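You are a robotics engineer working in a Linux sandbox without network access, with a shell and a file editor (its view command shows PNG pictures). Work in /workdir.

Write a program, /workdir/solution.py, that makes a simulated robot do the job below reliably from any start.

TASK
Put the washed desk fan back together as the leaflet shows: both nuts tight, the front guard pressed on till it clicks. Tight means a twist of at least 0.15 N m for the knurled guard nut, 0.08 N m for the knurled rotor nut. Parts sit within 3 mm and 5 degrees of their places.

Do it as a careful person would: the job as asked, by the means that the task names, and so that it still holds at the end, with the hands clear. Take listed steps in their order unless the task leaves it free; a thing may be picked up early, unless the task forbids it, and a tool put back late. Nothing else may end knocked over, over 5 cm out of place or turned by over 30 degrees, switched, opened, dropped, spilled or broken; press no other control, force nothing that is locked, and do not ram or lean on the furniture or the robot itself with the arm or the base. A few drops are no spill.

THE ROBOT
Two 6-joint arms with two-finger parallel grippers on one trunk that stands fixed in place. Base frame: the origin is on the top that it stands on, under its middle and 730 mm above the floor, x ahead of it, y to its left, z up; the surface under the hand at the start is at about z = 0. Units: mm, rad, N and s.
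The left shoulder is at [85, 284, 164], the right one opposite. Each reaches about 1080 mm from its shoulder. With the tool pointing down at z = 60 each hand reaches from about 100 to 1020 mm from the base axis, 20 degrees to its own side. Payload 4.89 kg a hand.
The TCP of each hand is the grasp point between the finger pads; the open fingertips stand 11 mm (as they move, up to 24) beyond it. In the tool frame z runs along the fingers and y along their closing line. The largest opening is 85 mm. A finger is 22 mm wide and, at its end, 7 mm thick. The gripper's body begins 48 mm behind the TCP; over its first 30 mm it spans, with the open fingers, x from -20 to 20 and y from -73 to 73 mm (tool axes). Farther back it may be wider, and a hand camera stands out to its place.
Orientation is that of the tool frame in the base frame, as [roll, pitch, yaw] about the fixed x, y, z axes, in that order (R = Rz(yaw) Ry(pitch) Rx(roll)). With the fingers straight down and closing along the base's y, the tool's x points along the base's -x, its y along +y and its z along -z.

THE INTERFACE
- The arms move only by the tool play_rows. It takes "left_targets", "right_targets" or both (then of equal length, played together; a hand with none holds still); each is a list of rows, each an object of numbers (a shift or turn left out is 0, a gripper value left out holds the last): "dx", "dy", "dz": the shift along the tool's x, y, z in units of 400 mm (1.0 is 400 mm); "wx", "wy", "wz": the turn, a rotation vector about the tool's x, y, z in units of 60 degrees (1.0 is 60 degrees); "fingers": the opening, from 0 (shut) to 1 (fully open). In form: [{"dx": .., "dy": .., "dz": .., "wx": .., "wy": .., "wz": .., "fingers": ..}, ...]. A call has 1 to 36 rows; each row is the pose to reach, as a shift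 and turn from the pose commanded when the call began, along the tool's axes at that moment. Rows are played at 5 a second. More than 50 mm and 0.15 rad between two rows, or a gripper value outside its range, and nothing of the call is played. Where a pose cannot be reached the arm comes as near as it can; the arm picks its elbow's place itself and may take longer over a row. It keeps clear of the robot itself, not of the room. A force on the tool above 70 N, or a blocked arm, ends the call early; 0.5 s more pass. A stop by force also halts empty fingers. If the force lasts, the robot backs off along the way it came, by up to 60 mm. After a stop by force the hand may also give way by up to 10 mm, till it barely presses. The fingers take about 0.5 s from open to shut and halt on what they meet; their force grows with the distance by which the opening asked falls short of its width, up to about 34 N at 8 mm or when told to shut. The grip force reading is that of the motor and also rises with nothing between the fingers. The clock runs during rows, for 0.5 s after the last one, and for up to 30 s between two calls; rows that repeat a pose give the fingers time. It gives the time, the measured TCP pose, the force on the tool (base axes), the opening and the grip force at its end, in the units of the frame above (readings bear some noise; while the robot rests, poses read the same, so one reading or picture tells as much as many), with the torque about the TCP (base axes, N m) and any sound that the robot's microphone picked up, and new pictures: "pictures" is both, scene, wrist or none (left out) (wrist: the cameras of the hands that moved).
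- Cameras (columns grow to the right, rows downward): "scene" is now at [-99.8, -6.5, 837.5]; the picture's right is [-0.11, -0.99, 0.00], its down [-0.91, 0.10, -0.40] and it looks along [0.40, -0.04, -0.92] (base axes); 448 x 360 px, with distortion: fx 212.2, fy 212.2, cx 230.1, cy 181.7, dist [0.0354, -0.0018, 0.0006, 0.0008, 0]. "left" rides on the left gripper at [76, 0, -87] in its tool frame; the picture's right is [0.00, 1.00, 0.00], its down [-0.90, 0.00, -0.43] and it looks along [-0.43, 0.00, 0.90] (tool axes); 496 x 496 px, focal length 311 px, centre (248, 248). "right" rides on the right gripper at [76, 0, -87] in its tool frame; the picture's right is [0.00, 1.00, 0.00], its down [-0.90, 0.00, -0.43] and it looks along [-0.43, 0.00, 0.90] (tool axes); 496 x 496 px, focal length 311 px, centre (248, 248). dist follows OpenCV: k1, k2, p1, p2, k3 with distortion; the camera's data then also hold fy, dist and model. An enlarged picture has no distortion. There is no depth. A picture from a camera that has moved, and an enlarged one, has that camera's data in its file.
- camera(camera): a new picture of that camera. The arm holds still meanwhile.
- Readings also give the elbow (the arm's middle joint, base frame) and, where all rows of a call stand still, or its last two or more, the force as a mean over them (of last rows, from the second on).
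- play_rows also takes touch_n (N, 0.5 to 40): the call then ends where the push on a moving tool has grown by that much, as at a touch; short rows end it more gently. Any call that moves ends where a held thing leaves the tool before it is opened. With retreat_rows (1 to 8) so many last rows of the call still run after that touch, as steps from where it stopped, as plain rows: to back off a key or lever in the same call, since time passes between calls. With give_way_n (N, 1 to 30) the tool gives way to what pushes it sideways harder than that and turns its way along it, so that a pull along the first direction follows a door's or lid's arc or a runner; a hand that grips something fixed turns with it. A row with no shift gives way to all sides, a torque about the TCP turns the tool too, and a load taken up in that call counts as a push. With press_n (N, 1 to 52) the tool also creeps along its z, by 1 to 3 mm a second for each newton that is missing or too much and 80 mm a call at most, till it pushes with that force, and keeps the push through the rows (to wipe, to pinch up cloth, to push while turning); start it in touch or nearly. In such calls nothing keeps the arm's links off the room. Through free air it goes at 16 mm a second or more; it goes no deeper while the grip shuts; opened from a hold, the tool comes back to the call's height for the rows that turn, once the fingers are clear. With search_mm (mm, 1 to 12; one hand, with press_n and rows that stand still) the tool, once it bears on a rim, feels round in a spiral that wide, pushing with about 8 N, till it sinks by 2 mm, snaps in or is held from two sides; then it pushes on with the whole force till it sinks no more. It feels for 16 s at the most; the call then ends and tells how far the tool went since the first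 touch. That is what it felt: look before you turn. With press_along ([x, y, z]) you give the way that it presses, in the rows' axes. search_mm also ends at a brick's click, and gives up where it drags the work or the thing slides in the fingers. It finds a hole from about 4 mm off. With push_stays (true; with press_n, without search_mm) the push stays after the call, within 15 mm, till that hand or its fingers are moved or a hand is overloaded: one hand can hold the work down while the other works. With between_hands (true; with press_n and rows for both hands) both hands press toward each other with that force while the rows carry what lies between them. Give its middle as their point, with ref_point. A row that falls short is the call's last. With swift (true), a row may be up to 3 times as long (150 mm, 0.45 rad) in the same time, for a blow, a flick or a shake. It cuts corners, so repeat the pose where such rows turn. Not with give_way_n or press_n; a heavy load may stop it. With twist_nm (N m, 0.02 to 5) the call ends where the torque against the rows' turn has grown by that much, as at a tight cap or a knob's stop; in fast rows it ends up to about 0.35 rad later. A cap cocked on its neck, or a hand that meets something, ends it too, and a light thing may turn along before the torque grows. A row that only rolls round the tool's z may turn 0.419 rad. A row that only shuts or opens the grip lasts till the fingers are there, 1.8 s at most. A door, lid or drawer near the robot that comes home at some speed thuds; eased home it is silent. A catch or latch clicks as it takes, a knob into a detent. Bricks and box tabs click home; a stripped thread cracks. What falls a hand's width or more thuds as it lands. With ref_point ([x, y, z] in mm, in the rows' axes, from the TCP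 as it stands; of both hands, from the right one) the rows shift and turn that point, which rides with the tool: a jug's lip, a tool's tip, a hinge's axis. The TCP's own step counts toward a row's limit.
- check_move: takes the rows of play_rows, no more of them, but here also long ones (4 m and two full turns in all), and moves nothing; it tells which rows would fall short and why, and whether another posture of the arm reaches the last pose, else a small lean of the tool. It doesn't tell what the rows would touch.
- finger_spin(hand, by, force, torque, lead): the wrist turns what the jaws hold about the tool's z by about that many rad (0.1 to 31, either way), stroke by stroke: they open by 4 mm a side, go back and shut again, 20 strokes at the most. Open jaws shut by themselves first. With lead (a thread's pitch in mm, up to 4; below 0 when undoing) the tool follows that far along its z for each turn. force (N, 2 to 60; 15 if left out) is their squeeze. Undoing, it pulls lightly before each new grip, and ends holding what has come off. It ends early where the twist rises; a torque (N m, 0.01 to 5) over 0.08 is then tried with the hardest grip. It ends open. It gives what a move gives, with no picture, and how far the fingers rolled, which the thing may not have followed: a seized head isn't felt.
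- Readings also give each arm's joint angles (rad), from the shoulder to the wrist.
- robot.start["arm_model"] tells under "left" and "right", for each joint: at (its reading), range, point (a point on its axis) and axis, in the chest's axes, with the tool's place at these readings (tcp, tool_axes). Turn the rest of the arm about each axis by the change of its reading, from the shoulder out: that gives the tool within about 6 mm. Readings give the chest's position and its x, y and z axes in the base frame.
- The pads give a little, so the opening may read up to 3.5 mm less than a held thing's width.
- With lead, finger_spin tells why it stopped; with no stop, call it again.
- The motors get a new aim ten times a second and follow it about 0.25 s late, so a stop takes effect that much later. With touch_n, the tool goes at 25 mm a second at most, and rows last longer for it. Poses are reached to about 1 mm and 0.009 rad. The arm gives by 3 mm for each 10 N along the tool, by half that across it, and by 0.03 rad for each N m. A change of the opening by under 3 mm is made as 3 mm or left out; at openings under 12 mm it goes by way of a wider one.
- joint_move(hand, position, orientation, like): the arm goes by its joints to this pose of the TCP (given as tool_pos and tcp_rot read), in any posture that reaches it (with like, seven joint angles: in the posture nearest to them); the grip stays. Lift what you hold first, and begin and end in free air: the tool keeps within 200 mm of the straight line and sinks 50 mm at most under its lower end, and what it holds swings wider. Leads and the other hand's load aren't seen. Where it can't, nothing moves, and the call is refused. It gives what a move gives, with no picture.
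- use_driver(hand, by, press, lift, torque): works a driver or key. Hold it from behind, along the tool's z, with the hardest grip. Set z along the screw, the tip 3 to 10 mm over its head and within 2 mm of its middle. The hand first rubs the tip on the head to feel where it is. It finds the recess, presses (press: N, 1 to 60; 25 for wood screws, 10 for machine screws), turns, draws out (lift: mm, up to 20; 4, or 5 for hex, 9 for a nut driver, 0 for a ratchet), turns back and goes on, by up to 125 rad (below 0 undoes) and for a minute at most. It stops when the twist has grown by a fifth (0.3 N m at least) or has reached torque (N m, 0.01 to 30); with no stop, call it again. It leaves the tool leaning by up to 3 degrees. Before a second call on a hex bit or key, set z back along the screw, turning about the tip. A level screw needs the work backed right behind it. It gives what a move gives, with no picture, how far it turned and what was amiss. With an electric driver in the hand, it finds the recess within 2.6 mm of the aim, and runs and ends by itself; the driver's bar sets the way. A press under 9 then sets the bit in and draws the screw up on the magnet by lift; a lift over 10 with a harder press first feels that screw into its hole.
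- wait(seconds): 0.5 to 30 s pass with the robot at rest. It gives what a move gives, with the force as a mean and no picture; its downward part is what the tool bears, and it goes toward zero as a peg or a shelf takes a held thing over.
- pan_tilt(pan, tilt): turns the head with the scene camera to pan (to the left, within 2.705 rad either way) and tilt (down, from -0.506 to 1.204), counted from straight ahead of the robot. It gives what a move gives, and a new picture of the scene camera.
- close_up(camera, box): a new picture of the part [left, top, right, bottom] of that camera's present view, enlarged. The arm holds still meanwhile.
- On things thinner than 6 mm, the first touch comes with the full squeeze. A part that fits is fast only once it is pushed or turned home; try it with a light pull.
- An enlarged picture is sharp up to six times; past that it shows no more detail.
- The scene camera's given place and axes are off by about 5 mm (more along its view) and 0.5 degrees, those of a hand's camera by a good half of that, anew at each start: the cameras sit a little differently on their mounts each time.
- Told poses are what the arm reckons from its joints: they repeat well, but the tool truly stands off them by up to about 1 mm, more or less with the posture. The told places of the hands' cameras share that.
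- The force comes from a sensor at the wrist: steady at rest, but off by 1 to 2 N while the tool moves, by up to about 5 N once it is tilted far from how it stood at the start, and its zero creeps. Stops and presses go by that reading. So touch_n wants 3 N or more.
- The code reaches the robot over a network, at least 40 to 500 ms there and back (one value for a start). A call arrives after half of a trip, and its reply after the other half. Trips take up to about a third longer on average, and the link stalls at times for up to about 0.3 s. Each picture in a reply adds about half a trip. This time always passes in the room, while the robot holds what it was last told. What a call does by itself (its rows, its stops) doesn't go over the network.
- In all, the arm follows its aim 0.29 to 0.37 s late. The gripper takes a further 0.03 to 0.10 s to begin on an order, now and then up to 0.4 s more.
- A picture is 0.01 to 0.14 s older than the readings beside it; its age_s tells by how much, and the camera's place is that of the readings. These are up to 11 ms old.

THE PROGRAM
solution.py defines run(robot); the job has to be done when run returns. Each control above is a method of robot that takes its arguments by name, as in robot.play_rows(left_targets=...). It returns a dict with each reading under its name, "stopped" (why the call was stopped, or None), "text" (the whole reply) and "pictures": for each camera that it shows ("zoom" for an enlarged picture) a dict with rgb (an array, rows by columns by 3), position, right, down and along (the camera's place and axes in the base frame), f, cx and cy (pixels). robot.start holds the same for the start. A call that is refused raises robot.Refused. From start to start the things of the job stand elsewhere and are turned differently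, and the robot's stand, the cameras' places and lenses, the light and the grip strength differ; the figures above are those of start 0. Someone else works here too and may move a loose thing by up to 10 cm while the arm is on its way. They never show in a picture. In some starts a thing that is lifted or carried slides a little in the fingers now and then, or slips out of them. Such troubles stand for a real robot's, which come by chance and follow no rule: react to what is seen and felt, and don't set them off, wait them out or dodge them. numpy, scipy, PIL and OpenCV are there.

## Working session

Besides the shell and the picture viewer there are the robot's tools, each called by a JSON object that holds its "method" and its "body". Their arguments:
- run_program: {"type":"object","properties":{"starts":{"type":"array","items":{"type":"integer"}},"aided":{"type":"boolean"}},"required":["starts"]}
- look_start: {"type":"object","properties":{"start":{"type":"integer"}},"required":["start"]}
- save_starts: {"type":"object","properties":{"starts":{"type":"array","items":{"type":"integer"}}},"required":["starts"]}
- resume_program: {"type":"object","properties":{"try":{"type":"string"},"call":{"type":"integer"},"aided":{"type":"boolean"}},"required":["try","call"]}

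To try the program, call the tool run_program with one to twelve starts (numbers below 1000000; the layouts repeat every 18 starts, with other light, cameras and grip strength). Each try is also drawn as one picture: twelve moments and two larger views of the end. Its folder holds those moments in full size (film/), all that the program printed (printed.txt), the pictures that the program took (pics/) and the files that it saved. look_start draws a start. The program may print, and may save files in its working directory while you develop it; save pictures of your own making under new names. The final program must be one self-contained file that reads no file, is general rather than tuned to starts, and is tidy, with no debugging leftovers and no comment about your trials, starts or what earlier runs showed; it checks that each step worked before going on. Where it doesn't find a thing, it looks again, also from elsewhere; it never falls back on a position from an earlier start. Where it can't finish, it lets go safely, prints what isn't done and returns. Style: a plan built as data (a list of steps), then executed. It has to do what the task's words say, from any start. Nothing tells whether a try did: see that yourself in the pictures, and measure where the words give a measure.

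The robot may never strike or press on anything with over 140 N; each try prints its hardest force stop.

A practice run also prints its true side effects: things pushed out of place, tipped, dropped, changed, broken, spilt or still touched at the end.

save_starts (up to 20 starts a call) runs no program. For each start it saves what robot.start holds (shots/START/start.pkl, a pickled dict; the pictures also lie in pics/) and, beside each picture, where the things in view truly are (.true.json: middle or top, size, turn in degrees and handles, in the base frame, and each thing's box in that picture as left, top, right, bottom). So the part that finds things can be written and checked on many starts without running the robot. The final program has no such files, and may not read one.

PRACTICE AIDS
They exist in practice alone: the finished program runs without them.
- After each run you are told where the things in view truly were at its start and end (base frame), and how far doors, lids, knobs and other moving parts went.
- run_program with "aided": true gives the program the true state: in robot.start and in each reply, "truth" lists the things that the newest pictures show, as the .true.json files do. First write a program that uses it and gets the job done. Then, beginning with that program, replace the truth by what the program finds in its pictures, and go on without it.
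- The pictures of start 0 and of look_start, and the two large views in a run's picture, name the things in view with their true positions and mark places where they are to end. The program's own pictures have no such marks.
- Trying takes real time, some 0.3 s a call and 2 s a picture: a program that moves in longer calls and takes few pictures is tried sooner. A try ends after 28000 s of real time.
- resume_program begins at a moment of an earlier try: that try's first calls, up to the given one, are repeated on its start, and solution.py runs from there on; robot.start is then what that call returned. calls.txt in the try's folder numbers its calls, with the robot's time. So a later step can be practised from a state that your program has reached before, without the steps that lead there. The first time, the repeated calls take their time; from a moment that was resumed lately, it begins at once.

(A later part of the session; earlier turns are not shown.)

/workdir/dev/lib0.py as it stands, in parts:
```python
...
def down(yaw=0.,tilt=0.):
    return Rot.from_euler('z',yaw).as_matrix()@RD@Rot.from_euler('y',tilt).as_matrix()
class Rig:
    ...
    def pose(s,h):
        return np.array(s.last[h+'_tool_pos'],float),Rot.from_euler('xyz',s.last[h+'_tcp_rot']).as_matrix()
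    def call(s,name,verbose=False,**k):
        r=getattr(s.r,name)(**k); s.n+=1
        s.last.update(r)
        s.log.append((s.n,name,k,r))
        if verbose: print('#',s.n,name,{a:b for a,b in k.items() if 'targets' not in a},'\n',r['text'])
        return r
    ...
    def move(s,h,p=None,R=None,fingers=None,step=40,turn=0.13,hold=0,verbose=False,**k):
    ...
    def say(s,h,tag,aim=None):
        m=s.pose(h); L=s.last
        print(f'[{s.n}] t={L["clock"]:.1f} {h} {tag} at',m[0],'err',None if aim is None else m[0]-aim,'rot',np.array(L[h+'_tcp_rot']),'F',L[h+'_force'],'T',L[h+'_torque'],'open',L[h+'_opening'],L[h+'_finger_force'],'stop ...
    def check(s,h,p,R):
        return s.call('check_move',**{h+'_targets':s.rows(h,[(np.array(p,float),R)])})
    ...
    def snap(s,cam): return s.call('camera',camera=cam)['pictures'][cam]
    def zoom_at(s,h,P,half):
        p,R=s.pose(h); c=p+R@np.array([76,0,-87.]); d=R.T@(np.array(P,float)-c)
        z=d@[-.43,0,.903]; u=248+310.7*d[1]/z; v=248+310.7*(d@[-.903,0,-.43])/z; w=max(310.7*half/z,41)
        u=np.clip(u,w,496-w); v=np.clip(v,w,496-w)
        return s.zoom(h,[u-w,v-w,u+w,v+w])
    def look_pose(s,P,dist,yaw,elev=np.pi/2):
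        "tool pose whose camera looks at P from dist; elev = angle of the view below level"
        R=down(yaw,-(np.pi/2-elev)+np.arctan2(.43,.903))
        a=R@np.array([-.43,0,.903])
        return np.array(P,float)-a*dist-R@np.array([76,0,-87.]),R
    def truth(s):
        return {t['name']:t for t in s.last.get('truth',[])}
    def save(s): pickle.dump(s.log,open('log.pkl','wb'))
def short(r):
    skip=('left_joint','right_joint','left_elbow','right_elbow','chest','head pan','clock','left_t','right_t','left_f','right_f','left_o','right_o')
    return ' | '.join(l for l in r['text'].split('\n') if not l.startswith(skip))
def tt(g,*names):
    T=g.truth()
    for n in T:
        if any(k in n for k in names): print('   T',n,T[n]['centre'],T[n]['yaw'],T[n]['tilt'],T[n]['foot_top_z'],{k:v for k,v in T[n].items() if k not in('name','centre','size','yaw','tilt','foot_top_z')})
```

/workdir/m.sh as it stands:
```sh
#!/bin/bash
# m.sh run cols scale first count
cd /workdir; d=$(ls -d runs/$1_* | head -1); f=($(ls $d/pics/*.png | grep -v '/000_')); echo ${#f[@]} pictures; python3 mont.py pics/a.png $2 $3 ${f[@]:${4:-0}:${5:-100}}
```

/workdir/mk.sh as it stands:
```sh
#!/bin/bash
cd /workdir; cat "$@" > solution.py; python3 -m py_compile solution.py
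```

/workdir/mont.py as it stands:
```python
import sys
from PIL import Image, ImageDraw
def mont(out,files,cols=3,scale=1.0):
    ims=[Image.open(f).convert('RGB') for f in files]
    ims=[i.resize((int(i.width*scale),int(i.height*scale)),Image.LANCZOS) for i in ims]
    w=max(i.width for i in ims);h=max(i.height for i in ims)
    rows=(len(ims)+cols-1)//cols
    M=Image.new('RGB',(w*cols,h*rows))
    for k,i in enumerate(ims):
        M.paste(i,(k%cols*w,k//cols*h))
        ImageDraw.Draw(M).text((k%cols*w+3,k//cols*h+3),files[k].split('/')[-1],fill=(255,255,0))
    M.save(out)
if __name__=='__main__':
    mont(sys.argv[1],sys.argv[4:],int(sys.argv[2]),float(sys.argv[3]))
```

{"method": "resume_program", "body": {"try": "005_start5", "call": 27, "aided": true}}

```text
start 5: the program crashed; ended at 58 s after 15 calls; force stops 0; side effects: none; picture: runs/007_start5/film.png
truly, at the start (base frame, mm): desk fan stand middle [470.0, -84.0, 83.0], turned -178.0 degrees; white back guard middle [318.0, 296.0, 20.0], turned -79.0 degrees; fan rotor middle [396.0, -298.0, 13.0], turned -72.0 degrees; knurled guard nut middle [297.0, 460.0, 7.0], turned -88.0 degrees; knurled rotor nut middle [390.0, 430.0, 10.0], turned 9.0 degrees; blue front guard middle [234.0, -63.0, 30.0], turned -72.0 degrees; leaflet middle [543.0, 344.0, 133.0], turned -88.0 degrees; domino middle [595.0, -30.0, 4.0], turned -122.0 degrees; domino middle [650.0, -15.0, 4.0], turned -82.0 degrees; domino middle [580.0, -165.0, 4.0], turned 10.0 degrees; domino middle [600.0, -100.0, 4.0], turned -69.0 degrees; harmonica middle [540.0, -315.0, 11.0], turned -98.0 degrees; domino middle [640.0, -145.0, 4.0], turned -20.0 degrees; pack of cards middle [630.0, -280.0, 10.0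], turned -78.0 degrees; domino middle [655.0, -210.0, 4.0], turned 5.0 degrees; domino middle [655.0, -85.0, 4.0], turned -104.0 degrees
truly, at the end (base frame, mm): desk fan stand middle [470.0, -84.0, 83.0], turned -178.0 degrees; white back guard middle [469.0, -84.0, 125.0], turned -81.0 degrees; fan rotor middle [396.0, -298.0, 13.0], turned -72.0 degrees; knurled guard nut middle [297.0, 460.0, 7.0], turned -88.0 degrees; knurled rotor nut middle [390.0, 430.0, 10.0], turned 9.0 degrees; blue front guard middle [234.0, -63.0, 30.0], turned -72.0 degrees; leaflet middle [543.0, 344.0, 133.0], turned -88.0 degrees; harmonica middle [540.0, -315.0, 11.0], turned -98.0 degrees; succulent middle [625.0, -400.0, 53.0], turned -90.0 degrees; pack of cards middle [630.0, -280.0, 10.0], turned -78.0 degrees; domino middle [580.0, -165.0, 4.0], turned 10.0 degrees
t [469.9  -0.  279.8] err [ 0.1  0.7 -0.2] rot [-3.14  0.   -3.14] F [-0.7, 0.7, -0.1] T [-0.09, -0.09, -0.02] open 20.0 0.1 stopped None
[3] t=55.2 left move at [298.8 460.6 279.2] err [ 1.8  0.6 -0.8] rot [-3.14  0.   -3.14] F [-0.2, 0.7, 0.0] T [-0.08, -0.05, -0.02] open 66.8 0.1 stopped None
-150 left hand would fall short: row 1 (row 1: joint 6 at its end (1 is at the shoulder); short by 29.0 mm and 0.297 rad; no clear post
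-120 left hand would fall short: row 1 (row 1: the arm would meet the robot's body; short by 14.0 mm and 0.105 rad; no clear posture re
-90 left hand would fall short: row 1 (row 1: the arm would meet the robot's body; short by 14.0 mm and 0.087 rad; no clear posture re
-60 left hand would fall short: row 1 (row 1: the arm would meet the robot's body; short by 13.0 mm and 0.052 rad; no clear posture re
-30 left hand would fall short: row 1 (row 1: the arm would meet the robot's body; short by 13.0 mm and 0.035 rad; no clear posture re
0 left hand would fall short: row 1 (row 1: the arm would meet the robot's body; short by 13.0 mm and 0.0 rad; no clear posture reac
30 left hand would fall short: row 1 (row 1: the arm would meet the robot's body; short by 13.0 mm and 0.035 rad; no clear posture re
60 left hand would fall short: row 1 (row 1: the arm would meet the robot's body; short by 14.0 mm and 0.052 rad; no clear posture re
90 left hand would fall short: row 1 (row 1: the arm would meet the robot's body; short by 14.0 mm and 0.087 rad; no clear posture re
120 left hand would fall short: row 1 (row 1: the arm would meet the robot's body; short by 14.0 mm and 0.105 rad; no clear posture re
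150 left hand would fall short: row 1 (row 1: the arm would meet the robot's body; short by 13.0 mm and 0.14 rad; no clear posture rea
180 left hand would fall short: row 1 (row 1: the arm would meet the robot's body; short by 13.0 mm and 0.157 rad; no clear posture re
AttributeError: 'NoneType' object has no attribute 'radians'

The above exception was the direct cause of the following exception:

Traceback (most recent call last):
  File "solution.py", line 83, in run
    R=down(np.radians(best))
           ~~~~~~~~~~^^^^^^
TypeError: loop of ufunc does not support argument 0 of type NoneType which has no callable radians method
```

```bash
cd /workdir; cut -c1-330 runs/007_start5/printed.txt | head -50; ./m.sh 007 4 0.7
```

```text
[1] t=50.3 left move at [470.   -0.7 161.2] err [0.2 0.  0.2] rot [-3.14 -0.   -3.14] F [-0.2, 0.4, -0.4] T [-0.08, -0.04, -0.02] open 20.0 0.0 stopped None
[2] t=51.8 left move at [469.9  -0.  279.8] err [ 0.1  0.7 -0.2] rot [-3.14  0.   -3.14] F [-0.7, 0.7, -0.1] T [-0.09, -0.09, -0.02] open 20.0 0.1 stopped None
[3] t=55.2 left move at [298.8 460.6 279.2] err [ 1.8  0.6 -0.8] rot [-3.14  0.   -3.14] F [-0.2, 0.7, 0.0] T [-0.08, -0.05, -0.02] open 66.8 0.1 stopped None
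-150 left hand would fall short: row 1 (row 1: joint 6 at its end (1 is at the shoulder); short by 29.0 mm and 0.297 rad; no clear post
-120 left hand would fall short: row 1 (row 1: the arm would meet the robot's body; short by 14.0 mm and 0.105 rad; no clear posture re
-90 left hand would fall short: row 1 (row 1: the arm would meet the robot's body; short by 14.0 mm and 0.087 rad; no clear posture re
-60 left hand would fall short: row 1 (row 1: the arm would meet the robot's body; short by 13.0 mm and 0.052 rad; no clear posture re
-30 left hand would fall short: row 1 (row 1: the arm would meet the robot's body; short by 13.0 mm and 0.035 rad; no clear posture re
0 left hand would fall short: row 1 (row 1: the arm would meet the robot's body; short by 13.0 mm and 0.0 rad; no clear posture reac
30 left hand would fall short: row 1 (row 1: the arm would meet the robot's body; short by 13.0 mm and 0.035 rad; no clear posture re
60 left hand would fall short: row 1 (row 1: the arm would meet the robot's body; short by 14.0 mm and 0.052 rad; no clear posture re
90 left hand would fall short: row 1 (row 1: the arm would meet the robot's body; short by 14.0 mm and 0.087 rad; no clear posture re
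120 left hand would fall short: row 1 (row 1: the arm would meet the robot's body; short by 14.0 mm and 0.105 rad; no clear posture re
150 left hand would fall short: row 1 (row 1: the arm would meet the robot's body; short by 13.0 mm and 0.14 rad; no clear posture rea
180 left hand would fall short: row 1 (row 1: the arm would meet the robot's body; short by 13.0 mm and 0.157 rad; no clear posture re
AttributeError: 'NoneType' object has no attribute 'radians'

The above exception was the direct cause of the following exception:

Traceback (most recent call last):
  File "solution.py", line 83, in run
    R=down(np.radians(best))
           ~~~~~~~~~~^^^^^^
TypeError: loop of ufunc does not support argument 0 of type NoneType which has no callable radians method
2 pictures
```

```bash
cd /workdir; cat > dev/kin.py <<'E'
import numpy as np
from scipy.spatial.transform import Rotation as Rot
Z=np.array([0,0,1.])
BASE={'left':np.array([60,420,164.]),'right':np.array([60,-420,164.])}
SIDE={'left':-1,'right':1}
def ik(h,p,R):
    B=BASE[h]; s=SIDE[h]; zt=R[:,2]
    W=p-242*zt; d=W-B; r=np.hypot(d[0],d[1])
    if r<135: return None
    psi=np.arctan2(d[1],d[0])-s*np.arcsin(134/r)
    e=np.array([np.cos(psi),np.sin(psi),0]); n=np.array([-e[1],e[0],0])
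    d5=np.cross(zt,n); d5/=np.linalg.norm(d5)
    W2=W-100*d5; a=(W2-B)@e; b=W2[2]-B[2]; L=np.hypot(a,b)
    c=(L*L-425**2-392**2)/(2*425*392)
    if abs(c)>1: return None
    q4=np.arccos(c); q2=np.arctan2(a,b)-np.arctan2(392*np.sin(q4),425+392*c)
    q5=q2+q4+np.arctan2(d5[2],d5@e)
    q6=np.arccos(-s*(zt@n)*-1) 
    q7=s*np.arctan2(-R[:,1]@d5*-1,-R[:,0]@d5)
    return np.array([s*psi,q2,0,q4,q5,q6,q7])
E
python3 - <<'E'
import sys,pickle; sys.path.insert(0,'/workdir/dev')
from kin import *
np.set_printoptions(precision=3,suppress=True,linewidth=200)
for run in ('004_start0','005_start5'):
  for n,name,k,r in pickle.load(open(f'/workdir/runs/{run}/log.pkl','rb')):
    if name!='play_rows' or n%3: continue
    h='left' if 'left_targets' in k else 'right'
    q=ik(h,np.array(r[h+'_tool_pos']),Rot.from_euler('xyz',r[h+'_tcp_rot']).as_matrix())
    print(h,q,np.array(r[h+'_joint angles'])-q)
E
```

```text
right [-0.416 -0.846  0.     2.137  1.124  1.64  -0.409] [ 0.001  0.     0.    -0.001 -0.     0.001 -0.001]
right [ 0.549 -0.301  0.     2.276  1.819  1.48   0.542] [-0.001 -0.001  0.     0.     0.    -0.    -0.001]
right [ 0.549 -0.384  0.     1.969  1.434  1.478  0.543] [ 0.003 -0.     0.    -0.     0.001  0.002  0.   ]
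right [ 0.889  0.396  0.     1.348  1.405  1.688 -0.31 ] [-0.001 -0.     0.    -0.001  0.     0.    -0.001]
right [ 0.509 -0.327  0.     2.422  2.734  1.095 -0.557] [0.001 0.001 0.    0.001 0.003 0.001 0.   ]
left [-0.031 -0.469  0.     1.957  1.306  1.576 -0.027] [-0.002  0.     0.     0.     0.    -0.    -0.003]
left [-0.032 -0.469  0.     1.957  1.305  1.578 -0.028] [ 0.001  0.     0.    -0.     0.001  0.    -0.   ]
left [-0.09  -0.244  0.     2.421  2.197  1.828  1.479] [-0.001  0.     0.    -0.     0.    -0.001 -0.001]
left [-0.265 -0.714  0.     2.128  1.483  1.818  1.297] [ 0.001  0.     0.    -0.    -0.001  0.001  0.002]
left [-0.265 -0.722  0.     2.18   1.528  1.818  1.296] [-0.002 -0.001  0.    -0.     0.001  0.001 -0.001]
left [-0.386 -0.417  0.     2.707  2.292  1.569 -0.388] [ 0.    -0.     0.    -0.     0.     0.    -0.001]
left [0.569 0.211 0.    1.585 1.798 1.572 0.565] [-0.    -0.     0.     0.    -0.002 -0.001 -0.   ]
left [0.57  0.281 0.    1.738 2.022 1.575 0.574] [ 0.001  0.     0.    -0.001 -0.001 -0.001 -0.002]
```

```bash
cd /workdir; python3 - <<'E'
import sys; sys.path.insert(0,'/workdir/dev')
from kin import *
from lib0 import down
np.set_printoptions(precision=2,suppress=True,linewidth=200)
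# yaw = direction in which the wrist leans out
for r in (120,131,155,175,200,220,240):
  for bearing in (0,):
    P=np.array([60+r,420,22.])
    out=[]
    for yaw in range(-90,91,15):
        for lean in range(0,60):
            q=ik('left',P,down(np.radians(yaw),np.radians(lean)))
            if q is not None and q[3]<2.72: out.append(f'{yaw}:{lean}({np.degrees(-q[0]):.0f})');break
    print(r,' '.join(out))
print(down(0,0.5)[:,2])
E
```

```text
120 -60:53(-8) -45:46(3) -30:41(13) -15:37(22) 0:36(31) 15:36(39) 30:37(48) 45:40(57) 60:45(68) 75:53(80)
131 -60:50(-7) -45:43(4) -30:38(14) -15:34(23) 0:33(31) 15:32(39) 30:34(47) 45:37(55) 60:42(65) 75:50(77)
155 -75:55(-14) -60:44(-3) -45:36(8) -30:31(16) -15:28(24) 0:26(31) 15:26(37) 30:27(44) 45:30(51) 60:35(60) 75:43(71) 90:55(84)
175 -75:50(-11) -60:38(1) -45:30(11) -30:26(18) -15:23(25) 0:22(30) 15:21(36) 30:22(41) 45:25(48) 60:29(55) 75:37(65) 90:49(78)
200 -75:43(-6) -60:30(7) -45:23(15) -30:19(21) -15:17(26) 0:16(30) 15:16(34) 30:17(38) 45:19(43) 60:22(49) 75:29(58) 90:41(70)
220 -90:56(-16) -75:35(-0) -60:24(11) -45:17(19) -30:14(23) -15:13(26) 0:12(30) 15:12(33) 30:12(36) 45:14(39) 60:17(44) 75:23(51) 90:34(63)
240 -90:48(-10) -75:26(7) -60:16(17) -45:12(21) -30:9(25) -15:8(28) 0:8(29) 15:8(31) 30:8(33) 45:9(36) 60:12(39) 75:16(44) 90:27(55)
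[-0.48  0.   -0.88]
```

```bash
cd /workdir; cat > dev/e3.py <<'E'
def run(robot):
    g=Rig(robot); h='left'
    st=np.array([470,-84.,0]); nut=np.array([297,460,0.]); spot=np.array([330,250,0.])
    try:
        g.move(h,fingers=20,hold=3)
        g.move(h,[*g.cmd[h][0][:2],280])
        g.move(h,spot+[0,0,280]); g.move(h,spot+[0,0,40])
        for w in (85,70,58,48,36,20,0):
            g.move(h,spot+[0,0,30],fingers=w,hold=4); g.move(h,spot+[0,0,0],step=2,touch_n=4); g.call('wait',seconds=0.5); g.say(h,'TIP')
        g.move(h,spot+[0,0,150],fingers=62)
        lam=np.radians(30); R=down(np.radians(-45),lam)
        tip=nut+[0,0,2+11*np.sin(lam)]+R[:,0]*[1,1,0]*2; p=tip-21*R[:,2]
        g.move(h,p+[0,0,130],R); print(g.check(h,p,R)['text'])
        g.move(h,p+[0,0,40],R,pictures='wrist'); g.move(h,p,R,touch_n=6)
        g.move(h,fingers=0,hold=3,pictures='wrist'); tt(g,'guard nut')
        g.move(h,p+[0,0,100],pictures='wrist'); tt(g,'guard nut')
        g.move(h,p-nut+spot+[0,0,100],pictures='wrist'); tt(g,'guard nut')
        g.move(h,p-nut+spot+[0,0,10]); g.move(h,p-nut+spot+[0,0,-3],step=2,touch_n=4); g.move(h,fingers=62,hold=3,pictures='wrist'); tt(g,'guard nut')
        g.move(h,spot+[0,0,100]); R=down(np.radians(-30))
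        g.move(h,spot+[0,0,60],R,pictures='wrist'); nut=np.array(g.truth()['knurled guard nut']['centre'])*[1,1,0]
        g.move(h,nut+[0,0,23],R,touch_n=6)
        g.move(h,fingers=0,hold=3,pictures='wrist'); tt(g,'guard nut')
        g.move(h,nut+[0,0,240],pictures='wrist'); tt(g,'guard nut')
        g.move(h,st+[0,0,240],R); g.move(h,st+[0,0,160],pictures='wrist'); tt(g,'guard nut','stand')
        r=g.move(h,st+[0,0,125],step=2,touch_n=4,pictures='wrist'); print(short(r)); tt(g,'guard nut','stand')
        for k in range(3):
            r=g.call('finger_spin',hand=h,by=10,force=15,torque=0.25,lead=3); print(short(r)); g.say(h,'spin'); g.snap(h); tt(g,'guard nut','back','stand')
    finally: g.save()
E
./mk.sh dev/lib0.py dev/e3.py
```

```text
(no output)
```

{"method": "resume_program", "body": {"try": "005_start5", "call": 27, "aided": true}}

```text
start 5: the program ran to its end; ended at 259 s after 50 calls; force stops 0; side effects: none; picture: runs/008_start5/film.png
truly, at the start (base frame, mm): desk fan stand middle [470.0, -84.0, 83.0], turned -178.0 degrees; white back guard middle [318.0, 296.0, 20.0], turned -79.0 degrees; fan rotor middle [396.0, -298.0, 13.0], turned -72.0 degrees; knurled guard nut middle [297.0, 460.0, 7.0], turned -88.0 degrees; knurled rotor nut middle [390.0, 430.0, 10.0], turned 9.0 degrees; blue front guard middle [234.0, -63.0, 30.0], turned -72.0 degrees; leaflet middle [543.0, 344.0, 133.0], turned -88.0 degrees; domino middle [595.0, -30.0, 4.0], turned -122.0 degrees; domino middle [650.0, -15.0, 4.0], turned -82.0 degrees; domino middle [580.0, -165.0, 4.0], turned 10.0 degrees; domino middle [600.0, -100.0, 4.0], turned -69.0 degrees; harmonica middle [540.0, -315.0, 11.0], turned -98.0 degrees; domino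 middle [640.0, -145.0, 4.0], turned -20.0 degrees; pack of cards middle [630.0, -280.0, 10.0], turned -78.0 degrees; domino middle [655.0, -210.0, 4.0], turned 5.0 degrees; domino middle [655.0, -85.0, 4.0], turned -104.0 degrees
truly, at the end (base frame, mm): desk fan stand middle [468.0, -82.0, 83.0], turned -178.0 degrees; white back guard middle [468.0, -83.0, 125.0], turned -81.0 degrees; fan rotor middle [396.0, -298.0, 13.0], turned -72.0 degrees; knurled guard nut middle [468.0, -82.0, 116.0], turned 6.0 degrees; blue front guard middle [234.0, -63.0, 30.0], turned -72.0 degrees; domino middle [600.0, -100.0, 4.0], turned -69.0 degrees; domino middle [595.0, -30.0, 4.0], turned -122.0 degrees; domino middle [580.0, -165.0, 4.0], turned 10.0 degrees; domino middle [640.0, -145.0, 4.0], turned -20.0 degrees; domino middle [655.0, -85.0, 4.0], turned -104.0 degrees; domino middle [650.0, -15.0, 4.0], turned -82.0 degrees; domino middle [655.0, -210.0, 4.0], turned 5.0 degrees; harmonica middle [540.0, -315.0, 11.0], turned -98.0 degrees; pack of cards middle [630.0, -280.0, 10.0], turned -78.0 degrees; succulent middle [625.0, -400.0, 53.0], turned -90.0 degrees; leaflet middle [543.0, 344.0, 133.0], turned -88.0 degrees
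3 -84.5 240.1] err [-1.7 -0.5  0.1] rot [-3.14  0.    2.62] F [0.0, 0.6, -0.4] T [-0.09, 0.01, 0.01] open 46.4 32.0 stopped None
[43] t=126.1 left move at [468.9 -83.9 160.4] err [-1.1  0.1  0.4] rot [3.14 0.   2.62] F [0.0, 0.6, 0.3] T [-0.09, 0.0, 0.0] open 46.4 31.2 stopped None
   T desk fan stand [470.0, -84.0, 83.0] -178.0 0 [0.0, 165.0] {}
   T knurled guard nut [470.0, -84.0, 144.0] -77.0 0 [137.0, 150.0] {}
[44] t=129.5 left move at [469.1 -83.8 138.3] err [-0.9  0.2 13.3] rot [-3.14  0.    2.62] F [0.2, 1.0, 0.9] T [-0.12, 0.01, 0.0] open 46.4 32.0 stopped stopped in row 13 (left hand): the force on the tool changed by as much as was asked; the commanded pose now lies on the row's line, as far along as the tool got
left joints allow a turn about the tool's z of: [3.142, -2.793] | stopped in row 13 (left hand): the force on the tool changed by as much as was asked; the commanded pose now lies on the row's line, as far along as the tool got
   T desk fan stand [470.0, -84.0, 83.0] -178.0 0 [0.0, 165.0] {}
   T knurled guard nut [470.0, -84.0, 122.0] -77.0 0 [115.0, 128.0] {}
left_mean force: [-0.25, 0.17, -0.28] | right_mean force: [0.25, 0.1, -0.41] | fingers rolled: 10.001 | strokes: 5
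[45] t=171.4 left spin at [469.4 -83.9 136.4] err None rot [3.14 0.01 2.04] F [0.0, 0.3, -0.1] T [-0.04, 0.02, -0.01] open 69.5 0.1 stopped None
   T desk fan stand [469.0, -83.0, 83.0] -178.0 0 [0.0, 165.0] {}
   T white back guard [469.0, -84.0, 125.0] -81.0 0 [105.0, 145.0] {}
   T knurled guard nut [469.0, -83.0, 120.0] 71.0 0 [113.0, 126.0] {}
left_mean force: [-0.07, 0.59, -0.34] | right_mean force: [0.32, 0.06, -0.46] | fingers rolled: 10.001 | strokes: 5
[47] t=214.4 left spin at [468.3 -84.  135.2] err None rot [3.14 0.01 1.46] F [-0.1, 0.7, -0.5] T [-0.13, 0.01, 0.0] open 69.5 0.1 stopped None
   T desk fan stand [468.0, -84.0, 83.0] -178.0 0 [0.0, 165.0] {}
   T white back guard [468.0, -84.0, 125.0] -81.0 0 [105.0, 145.0] {}
   T knurled guard nut [468.0, -84.0, 118.0] -141.0 0 [111.0, 124.0] {}
left_mean force: [0.07, 0.64, -0.14] | right_mean force: [0.27, 0.01, -0.39] | fingers rolled: 10.001 | strokes: 5
[49] t=258.2 left spin at [468.3 -82.2 134. ] err None rot [-3.14  0.02  0.89] F [0.1, 1.0, -0.1] T [-0.15, 0.02, 0.0] open 68.4 0.1 stopped None
   T desk fan stand [468.0, -82.0, 83.0] -178.0 0 [0.0, 165.0] {}
   T white back guard [468.0, -83.0, 125.0] -81.0 0 [105.0, 145.0] {}
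   T knurled guard nut [468.0, -82.0, 116.0] 6.0 0 [109.0, 122.0] {}
```

```bash
cd /workdir; cut -c1-300 runs/008_start5/printed.txt | grep -v "^\[\([0-9]\|1[0-9]\|2[0-5]\)\].*move at" | sed 's/stopped in row.*changed by as much as was asked.*/TOUCH/' | head -70; ./m.sh 008 5 0.6
```

```text
[7] t=62.4 left TIP at [328.4 249.   11. ] err None rot [3.14 0.   3.14] F [0.2, 0.7, 1.5] T [-0.05, -0.01, -0.01] open 84.8 0.1 stopped None
[10] t=68.0 left TIP at [330.3 250.4  16. ] err None rot [-3.14  0.    3.14] F [-0.2, 0.3, 1.1] T [-0.08, -0.03, 0.0] open 70.9 0.0 stopped None
[13] t=73.2 left TIP at [330.3 249.5  19.4] err None rot [-3.14  0.    3.14] F [0.1, 0.1, 0.2] T [-0.03, 0.04, 0.01] open 57.6 0.0 stopped None
[16] t=78.3 left TIP at [329.8 250.6  21.3] err None rot [-3.14  0.    3.14] F [-0.2, 0.1, 0.4] T [-0.01, -0.03, 0.0] open 48.0 0.1 stopped None
[19] t=83.2 left TIP at [330.1 249.5  22.9] err None rot [-3.14  0.    3.14] F [-0.5, 0.6, 0.1] T [-0.08, -0.09, 0.0] open 36.0 0.0 stopped None
[22] t=88.0 left TIP at [329.9 250.5  24.2] err None rot [-3.14  0.    3.14] F [-0.5, 0.6, 0.3] T [-0.1, -0.08, 0.01] open 20.0 0.1 stopped None
[25] t=92.8 left TIP at [329.6 249.7  23.8] err None rot [-3.14  0.    3.14] F [-0.1, 0.7, 0.8] T [-0.12, -0.03, 0.0] open 0.0 29.0 stopped None
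[26] t=94.5 left move at [330.  249.6 150.2] err [ 0.  -0.4  0.2] rot [-3.14  0.    3.14] F [-0.2, 0.9, -0.6] T [-0.12, -0.03, -0.01] open 62.4 0.1 stopped None
[27] t=96.9 left move at [302.9 453.5 156.2] err [-0.3  -0.3   0.51] rot [-3.14 -0.52  2.36] F [-2.1, 0.2, -0.1] T [0.01, -0.28, -0.15] open 62.4 0.1 stopped None
every row is in reach
[29] t=98.5 left move at [302.2 454.   66.2] err [-1.    0.2   0.51] rot [-3.14 -0.53  2.36] F [-1.5, 0.0, 0.4] T [0.02, -0.21, -0.11] open 62.4 0.0 stopped None
[30] t=101.1 left move at [302.2 453.8  25.9] err [-1.   -0.    0.21] rot [-3.14 -0.53  2.36] F [-1.8, 0.3, 0.3] T [-0.02, -0.26, -0.12] open 62.4 0.1 stopped None
[31] t=102.9 left move at [302.2 453.8  25.8] err [-1.   -0.    0.11] rot [-3.14 -0.52  2.36] F [-1.6, 0.1, 0.3] T [0.0, -0.24, -0.12] open 46.4 36.3 stopped None
   T knurled guard nut [296.0, 460.0, 7.0] -88.0 0 [0.0, 13.0] {}
[32] t=104.5 left move at [302.2 453.8 126.3] err [-1.   -0.    0.61] rot [ 3.14 -0.52  2.37] F [-1.7, 0.1, -0.3] T [0.03, -0.23, -0.13] open 46.4 35.2 stopped None
   T knurled guard nut [297.0, 460.0, 107.0] -88.0 0 [100.0, 113.0] {}
[33] t=106.6 left move at [335.8 243.6 125.7] err [-0.4  -0.2   0.01] rot [-3.14 -0.53  2.36] F [-2.2, 0.0, -0.1] T [0.0, -0.27, -0.15] open 46.4 36.1 stopped None
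   T knurled guard nut [330.0, 249.0, 106.0] -88.0 0 [100.0, 113.0] {}
[34] t=108.2 left move at [335.9 243.8  36. ] err [-0.3  -0.    0.31] rot [ 3.14 -0.52  2.36] F [-1.6, 0.5, 0.2] T [-0.06, -0.23, -0.1] open 46.4 36.0 stopped None
[35] t=110.4 left move at [337.2 243.6  25.8] err [ 1.   -0.2   3.11] rot [ 3.14 -0.52  2.36] F [-1.4, 0.4, 0.9] T [-0.05, -0.22, -0.1] open 46.4 35.9 stopped TOUCH
[36] t=112.3 left move at [337.2 243.6  25.7] err [ 0.   0.  -0.1] rot [ 3.14 -0.52  2.36] F [-1.6, 0.4, 0.5] T [-0.06, -0.22, -0.1] open 62.4 0.0 stopped None
   T knurled guard nut [332.0, 249.0, 7.0] -88.0 0 [0.0, 13.0] {}
[37] t=113.6 left move at [329.2 250.3 100. ] err [-0.8  0.3  0. ] rot [ 3.14 -0.52  2.36] F [-1.7, -0.1, -0.4] T [0.05, -0.18, -0.17] open 62.4 0.0 stopped None
[38] t=115.5 left move at [328.9 250.2  60.3] err [-1.1  0.2  0.3] rot [3.14 0.   2.62] F [0.2, 1.0, 0.4] T [-0.16, 0.01, 0.0] open 62.4 0.2 stopped None
[39] t=117.9 left move at [330.9 249.3  23.5] err [-1.1  0.3  0.5] rot [3.14 0.   2.62] F [-0.2, 0.3, 0.2] T [-0.04, -0.02, 0.01] open 62.4 0.0 stopped None
[40] t=119.7 left move at [330.9 249.3  23.5] err [-1.1  0.3  0.5] rot [3.14 0.   2.62] F [-0.1, 0.5, 0.0] T [-0.07, 0.0, 0.02] open 48.0 36.2 stopped None
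   T knurled guard nut [331.0, 249.0, 7.0] -88.0 0 [0.0, 13.0] {}
[41] t=121.9 left move at [330.9 249.6 240. ] err [-1.1  0.6  0. ] rot [3.14 0.   2.62] F [-0.2, 0.6, -0.3] T [-0.1, -0.01, -0.01] open 47.2 33.4 stopped None
   T knurled guard nut [332.0, 249.0, 223.0] -80.0 0 [217.0, 230.0] {}
[42] t=124.8 left move at [468.3 -84.5 240.1] err [-1.7 -0.5  0.1] rot [-3.14  0.    2.62] F [0.0, 0.6, -0.4] T [-0.09, 0.01, 0.01] open 46.4 32.0 stopped None
[43] t=126.1 left move at [468.9 -83.9 160.4] err [-1.1  0.1  0.4] rot [3.14 0.   2.62] F [0.0, 0.6, 0.3] T [-0.09, 0.0, 0.0] open 46.4 31.2 stopped None
   T desk fan stand [470.0, -84.0, 83.0] -178.0 0 [0.0, 165.0] {}
   T knurled guard nut [470.0, -84.0, 144.0] -77.0 0 [137.0, 150.0] {}
[44] t=129.5 left move at [469.1 -83.8 138.3] err [-0.9  0.2 13.3] rot [-3.14  0.    2.62] F [0.2, 1.0, 0.9] T [-0.12, 0.01, 0.0] open 46.4 32.0 stopped TOUCH
left joints allow a turn about the tool's z of: [3.142, -2.793] | TOUCH
   T desk fan stand [470.0, -84.0, 83.0] -178.0 0 [0.0, 165.0] {}
   T knurled guard nut [470.0, -84.0, 122.0] -77.0 0 [115.0, 128.0] {}
left_mean force: [-0.25, 0.17, -0.28] | right_mean force: [0.25, 0.1, -0.41] | fingers rolled: 10.001 | strokes: 5
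[45] t=171.4 left spin at [469.4 -83.9 136.4] err None rot [3.14 0.01 2.04] F [0.0, 0.3, -0.1] T [-0.04, 0.02, -0.01] open 69.5 0.1 stopped None
   T desk fan stand [469.0, -83.0, 83.0] -178.0 0 [0.0, 165.0] {}
   T white back guard [469.0, -84.0, 125.0] -81.0 0 [105.0, 145.0] {}
   T knurled guard nut [469.0, -83.0, 120.0] 71.0 0 [113.0, 126.0] {}
left_mean force: [-0.07, 0.59, -0.34] | right_mean force: [0.32, 0.06, -0.46] | fingers rolled: 10.001 | strokes: 5
[47] t=214.4 left spin at [468.3 -84.  135.2] err None rot [3.14 0.01 1.46] F [-0.1, 0.7, -0.5] T [-0.13, 0.01, 0.0] open 69.5 0.1 stopped None
   T desk fan stand [468.0, -84.0, 83.0] -178.0 0 [0.0, 165.0] {}
   T white back guard [468.0, -84.0, 125.0] -81.0 0 [105.0, 145.0] {}
   T knurled guard nut [468.0, -84.0, 118.0] -141.0 0 [111.0, 124.0] {}
left_mean force: [0.07, 0.64, -0.14] | right_mean force: [0.27, 0.01, -0.39] | fingers rolled: 10.001 | strokes: 5
[49] t=258.2 left spin at [468.3 -82.2 134. ] err None rot [-3.14  0.02  0.89] F [0.1, 1.0, -0.1] T [-0.15, 0.02, 0.0] open 68.4 0.1 stopped None
   T desk fan stand [468.0, -82.0, 83.0] -178.0 0 [0.0, 165.0] {}
   T white back guard [468.0, -83.0, 125.0] -81.0 0 [105.0, 145.0] {}
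   T knurled guard nut [468.0, -82.0, 116.0] 6.0 0 [109.0, 122.0] {}
15 pictures
```

```bash
cd /workdir; cat > dev/e4.py <<'E'
def run(robot):
    g=Rig(robot); h='left'
    try:
        for k in range(3):
            r=g.call('finger_spin',hand=h,by=10,force=15,torque=0.25,lead=1.25); print(short(r)); g.say(h,'spin'); g.snap(h); tt(g,'guard nut','back','stand')
    finally: g.save()
E
./mk.sh dev/lib0.py dev/e4.py; tail -3 runs/008_start5/calls.txt
```

```text
75 214.6 s camera
76 258.2 s finger_spin
77 258.4 s camera
```

{"method": "resume_program", "body": {"try": "008_start5", "call": 77, "aided": true}}

```text
start 5: the program ran to its end; ended at 333 s after 6 calls; force stops 0; side effects: none; picture: runs/009_start5/film.png
truly, at the start (base frame, mm): desk fan stand middle [470.0, -84.0, 83.0], turned -178.0 degrees; white back guard middle [318.0, 296.0, 20.0], turned -79.0 degrees; fan rotor middle [396.0, -298.0, 13.0], turned -72.0 degrees; knurled guard nut middle [297.0, 460.0, 7.0], turned -88.0 degrees; knurled rotor nut middle [390.0, 430.0, 10.0], turned 9.0 degrees; blue front guard middle [234.0, -63.0, 30.0], turned -72.0 degrees; leaflet middle [543.0, 344.0, 133.0], turned -88.0 degrees; domino middle [595.0, -30.0, 4.0], turned -122.0 degrees; domino middle [650.0, -15.0, 4.0], turned -82.0 degrees; domino middle [580.0, -165.0, 4.0], turned 10.0 degrees; domino middle [600.0, -100.0, 4.0], turned -69.0 degrees; harmonica middle [540.0, -315.0, 11.0], turned -98.0 degrees; domino middle [640.0, -145.0, 4.0], turned -20.0 degrees; pack of cards middle [630.0, -280.0, 10.0], turned -78.0 degrees; domino middle [655.0, -210.0, 4.0], turned 5.0 degrees; domino middle [655.0, -85.0, 4.0], turned -104.0 degrees
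truly, at the end (base frame, mm): desk fan stand middle [466.0, -80.0, 83.0], turned 172.0 degrees; white back guard middle [465.0, -81.0, 125.0], turned -91.0 degrees; fan rotor middle [396.0, -298.0, 13.0], turned -72.0 degrees; knurled guard nut middle [466.0, -80.0, 114.0], turned -93.0 degrees; blue front guard middle [234.0, -63.0, 30.0], turned -72.0 degrees; domino middle [600.0, -100.0, 4.0], turned -69.0 degrees; domino middle [595.0, -30.0, 4.0], turned -122.0 degrees; domino middle [580.0, -165.0, 4.0], turned 10.0 degrees; domino middle [640.0, -145.0, 4.0], turned -20.0 degrees; domino middle [655.0, -85.0, 4.0], turned -104.0 degrees; domino middle [650.0, -15.0, 4.0], turned -82.0 degrees; domino middle [655.0, -210.0, 4.0], turned 5.0 degrees; harmonica middle [540.0, -315.0, 11.0], turned -98.0 degrees; pack of cards middle [630.0, -280.0, 10.0], turned -78.0 degrees; succulent middle [625.0, -400.0, 53.0], turned -90.0 degrees; leaflet middle [543.0, 344.0, 133.0], turned -88.0 degrees
left_mean force: [0.51, 0.68, -0.14] | right_mean force: [0.56, -0.35, -0.47] | fingers rolled: 7.697 | strokes: 5 | stopped: the twist at the wrist rose to the torque asked for
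[1] t=306.8 left spin at [467.3 -80.7 133.6] err None rot [-3.12  0.01  2.39] F [0.5, 0.8, -0.1] T [-0.14, 0.07, 0.0] open 68.4 0.1 stopped the twist at the wrist rose to the torque asked for
   T desk fan stand [467.0, -81.0, 83.0] 177.0 0 [0.0, 165.0] {}
   T white back guard [466.0, -81.0, 125.0] -86.0 0 [105.0, 145.0] {}
   T knurled guard nut [467.0, -81.0, 114.0] -89.0 0 [108.0, 121.0] {}
left_mean force: [-0.04, 0.56, -0.41] | right_mean force: [0.58, -0.36, -0.48] | fingers rolled: 0.0 | strokes: 2 | stopped: the twist at the wrist rose to the torque asked for
[3] t=319.9 left spin at [466.7 -80.1 134.3] err None rot [-3.12  0.01  2.36] F [0.0, 0.4, -0.4] T [-0.07, 0.01, -0.02] open 69.5 0.1 stopped the twist at the wrist rose to the torque asked for
   T desk fan stand [466.0, -80.0, 83.0] 174.0 0 [0.0, 165.0] {}
   T white back guard [466.0, -81.0, 125.0] -89.0 0 [105.0, 145.0] {}
   T knurled guard nut [466.0, -80.0, 114.0] -92.0 0 [108.0, 121.0] {}
left_mean force: [0.48, 0.59, 0.36] | right_mean force: [0.59, -0.38, -0.5] | fingers rolled: 0.0 | strokes: 2 | stopped: the twist at the wrist rose to the torque asked for
[5] t=332.9 left spin at [466.1 -80.4 134.9] err None rot [-3.12  0.01  2.33] F [0.4, 0.6, 0.3] T [-0.09, 0.07, -0.03] open 69.5 0.1 stopped the twist at the wrist rose to the torque asked for
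   T desk fan stand [466.0, -80.0, 83.0] 172.0 0 [0.0, 165.0] {}
   T white back guard [465.0, -81.0, 125.0] -91.0 0 [105.0, 145.0] {}
   T knurled guard nut [466.0, -80.0, 114.0] -93.0 0 [108.0, 121.0] {}
```

```bash
cd /workdir; ls runs; cut -c1-400 runs/009_start5/printed.txt | head -70; ./m.sh 008 5 0.6
```

```text
002_start1
003_start0
004_start0
005_start5
006_start5
007_start5
008_start5
009_start5
left_mean force: [0.51, 0.68, -0.14] | right_mean force: [0.56, -0.35, -0.47] | fingers rolled: 7.697 | strokes: 5 | stopped: the twist at the wrist rose to the torque asked for
[1] t=306.8 left spin at [467.3 -80.7 133.6] err None rot [-3.12  0.01  2.39] F [0.5, 0.8, -0.1] T [-0.14, 0.07, 0.0] open 68.4 0.1 stopped the twist at the wrist rose to the torque asked for
   T desk fan stand [467.0, -81.0, 83.0] 177.0 0 [0.0, 165.0] {}
   T white back guard [466.0, -81.0, 125.0] -86.0 0 [105.0, 145.0] {}
   T knurled guard nut [467.0, -81.0, 114.0] -89.0 0 [108.0, 121.0] {}
left_mean force: [-0.04, 0.56, -0.41] | right_mean force: [0.58, -0.36, -0.48] | fingers rolled: 0.0 | strokes: 2 | stopped: the twist at the wrist rose to the torque asked for
[3] t=319.9 left spin at [466.7 -80.1 134.3] err None rot [-3.12  0.01  2.36] F [0.0, 0.4, -0.4] T [-0.07, 0.01, -0.02] open 69.5 0.1 stopped the twist at the wrist rose to the torque asked for
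   T desk fan stand [466.0, -80.0, 83.0] 174.0 0 [0.0, 165.0] {}
   T white back guard [466.0, -81.0, 125.0] -89.0 0 [105.0, 145.0] {}
   T knurled guard nut [466.0, -80.0, 114.0] -92.0 0 [108.0, 121.0] {}
left_mean force: [0.48, 0.59, 0.36] | right_mean force: [0.59, -0.38, -0.5] | fingers rolled: 0.0 | strokes: 2 | stopped: the twist at the wrist rose to the torque asked for
[5] t=332.9 left spin at [466.1 -80.4 134.9] err None rot [-3.12  0.01  2.33] F [0.4, 0.6, 0.3] T [-0.09, 0.07, -0.03] open 69.5 0.1 stopped the twist at the wrist rose to the torque asked for
   T desk fan stand [466.0, -80.0, 83.0] 172.0 0 [0.0, 165.0] {}
   T white back guard [465.0, -81.0, 125.0] -91.0 0 [105.0, 145.0] {}
   T knurled guard nut [466.0, -80.0, 114.0] -93.0 0 [108.0, 121.0] {}
15 pictures
```

```bash
cd /workdir; cat > dev/e5.py <<'E'
def run(robot):
    g=Rig(robot); h='left'
    try:
        c=np.array([466,-80.3,132.]); y0=-0.7
        g.move(h,c,down(y0),hold=1); r=g.call('wait',seconds=1); print(r['text'])
        g.move(h,fingers=0,hold=3); r=g.call('wait',seconds=1); print(short(r))
        g.move(h,hold=4,press_n=12,push_stays=True); r=g.call('wait',seconds=1); print(short(r)); g.say(h,'pressed')
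        for k in range(6):
            r=g.call('play_rows',left_targets=[{'wz':0.05*i/3} for i in (1,2,3,3,3)],press_n=12,push_stays=True); g.say(h,'turned')
            r=g.call('wait',seconds=0.5); print(short(r)); g.say(h,'rest'); g.snap('left'); tt(g,'guard nut','stand')
            if abs(r['left_torque'][2])>0.38: break
        g.cmd[h]=g.pose(h)
        g.move(h,fingers=66,hold=3); g.move(h,[*c[:2],300],pictures='wrist'); tt(g,'guard nut','stand')
        g.move(h,[330,300,330],down(0))
        h='right'; P=np.array([396,-298,13.])
        for yaw,el in ((0,89),(0,25),(-50,25)):
            p,R=g.look_pose(P,240,np.radians(yaw),np.radians(el))
            print(p,g.check(h,p,R)['text'])
            if 'every' not in g.last['text']: continue
            g.move(h,[*p[:2],250],R); g.move(h,p,R); g.zoom_at(h,P,75);g.zoom_at(h,P,35)
    finally: g.save()
E
./mk.sh dev/lib0.py dev/e5.py; tail -7 runs/009_start5/calls.txt
```

```text
77 257.9 s camera
78 306.8 s finger_spin
79 306.9 s camera
80 319.9 s finger_spin
81 320.0 s camera
82 332.9 s finger_spin
83 333.1 s camera
```

{"method": "resume_program", "body": {"try": "009_start5", "call": 83, "aided": true}}

```text
start 5: the program crashed; ended at 365 s after 25 calls; force stops 0; side effects: df rear is still touched; picture: runs/010_start5/film.png
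truly, at the start (base frame, mm): desk fan stand middle [470.0, -84.0, 83.0], turned -178.0 degrees; white back guard middle [318.0, 296.0, 20.0], turned -79.0 degrees; fan rotor middle [396.0, -298.0, 13.0], turned -72.0 degrees; knurled guard nut middle [297.0, 460.0, 7.0], turned -88.0 degrees; knurled rotor nut middle [390.0, 430.0, 10.0], turned 9.0 degrees; blue front guard middle [234.0, -63.0, 30.0], turned -72.0 degrees; leaflet middle [543.0, 344.0, 133.0], turned -88.0 degrees; domino middle [595.0, -30.0, 4.0], turned -122.0 degrees; domino middle [650.0, -15.0, 4.0], turned -82.0 degrees; domino middle [580.0, -165.0, 4.0], turned 10.0 degrees; domino middle [600.0, -100.0, 4.0], turned -69.0 degrees; harmonica middle [540.0, -315.0, 11.0], turned -98.0 degrees; domino middle [640.0, -145.0, 4.0], turned -20.0 degrees; pack of cards middle [630.0, -280.0, 10.0], turned -78.0 degrees; domino middle [655.0, -210.0, 4.0], turned 5.0 degrees; domino middle [655.0, -85.0, 4.0], turned -104.0 degrees
truly, at the end (base frame, mm): desk fan stand middle [466.0, -80.0, 83.0], turned 172.0 degrees; white back guard middle [465.0, -80.0, 125.0], turned -91.0 degrees; fan rotor middle [396.0, -298.0, 13.0], turned -72.0 degrees; knurled guard nut middle [466.0, -80.0, 114.0], turned -103.0 degrees; blue front guard middle [234.0, -63.0, 30.0], turned -72.0 degrees; domino middle [600.0, -100.0, 4.0], turned -69.0 degrees; domino middle [595.0, -30.0, 4.0], turned -122.0 degrees; domino middle [580.0, -165.0, 4.0], turned 10.0 degrees; domino middle [640.0, -145.0, 4.0], turned -20.0 degrees; domino middle [655.0, -85.0, 4.0], turned -104.0 degrees; domino middle [650.0, -15.0, 4.0], turned -82.0 degrees; domino middle [655.0, -210.0, 4.0], turned 5.0 degrees;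 harmonica middle [540.0, -315.0, 11.0], turned -98.0 degrees; pack of cards middle [630.0, -280.0, 10.0], turned -78.0 degrees; succulent middle [625.0, -400.0, 53.0], turned -90.0 degrees; leaflet middle [543.0, 344.0, 133.0], turned -88.0 degrees
 [466.1 -81.3 130.9] err None rot [3.14 0.   2.2 ] F [-1.9, -0.3, 12.7] T [-0.24, 0.16, 0.4] open 46.4 32.9 stopped None
left_mean force: [-1.97, -0.18, 12.59] | left_still pressing with: 12 | right_mean force: [0.58, -0.41, -0.57]
[20] t=359.6 left rest at [466.1 -81.3 130.8] err None rot [-3.14  0.    2.19] F [-2.0, -0.5, 12.6] T [-0.18, 0.19, 0.23] open 46.4 31.9 stopped None
   T desk fan stand [466.0, -80.0, 83.0] 172.0 0 [0.0, 165.0] {}
   T knurled guard nut [466.0, -80.0, 114.0] -100.0 0 [108.0, 121.0] {}
[22] t=361.9 left turned at [466.1 -81.3 130.7] err None rot [-3.14  0.01  2.15] F [-1.3, -1.3, 10.9] T [-0.15, 0.24, 0.52] open 46.4 33.3 stopped None
left_mean force: [-1.67, -1.06, 11.88] | left_still pressing with: 12 | right_mean force: [0.57, -0.4, -0.58]
[23] t=363.1 left rest at [466.2 -81.3 130.6] err None rot [-3.14  0.01  2.14] F [-1.9, -1.9, 10.4] T [-0.21, 0.08, 0.36] open 46.4 32.6 stopped None
   T desk fan stand [466.0, -80.0, 83.0] 172.0 0 [0.0, 165.0] {}
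   T knurled guard nut [466.0, -80.0, 114.0] -103.0 0 [108.0, 121.0] {}
Traceback (most recent call last):
  File "solution.py", line 84, in run
    g.move(h,fingers=66,hold=3); g.move(h,[*c[:2],300],pictures='wrist'); tt(g,'guard nut','stand')
    ~~~~~~^^^^^^^^^^^^^^^^^^^^^
  File "solution.py", line 42, in move
    s.cmd[h]=m; raise RuntimeError('SHORT'+r['text'])
                ^^^^^^^^^^^^^^^^^^^^^^^^^^^^^^^^^^^^^
RuntimeError: SHORTclock: 365.3
left_tool_pos: [466.0, -80.4, 124.9]
left_tcp_rot: [3.138, 0.0, 2.131]
left_force: [0.5, 0.4, 0.3]
left_mean force: [0.14, 0.28, 2.57]
left_torque: [-0.12, 0.07, 0.01]
left_opening: 66.8
left_finger_force: 0.2
left_joint angles: [0.681, 0.443, 0.0, 1.606, 2.051, 1.574, -0.33]
left_elbow: [197.2, 300.0, 548.1]
right_tool_pos: [400.0, -349.5, 349.9]
right_tcp_rot: [3.14, 0.0, 3.142]
right_force: [0.5, -0.4, -0.6]
right_mean force: [0.57, -0.42, -0.57]
right_torque: [0.07, 0.08, 0.0]
right_opening: 85.2
right_finger_force: 0.0
right_joint angles: [-0.194, -0.412, 0.0, 1.885, 1.471, 1.571, -0.192]
right_elbow: [-105.0, -381.1, 554.1]
left joints allow a turn about the tool's z of: [2.618, -3.316]
chest position: [0.2, 0.1, 164.1]
chest axes: [[1.0, 0.0, 0.0], [0.0, 1.0, 0.0], [0.0, 0.0, 1.0]]
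head pan, tilt: [0.075, 1.073]
```

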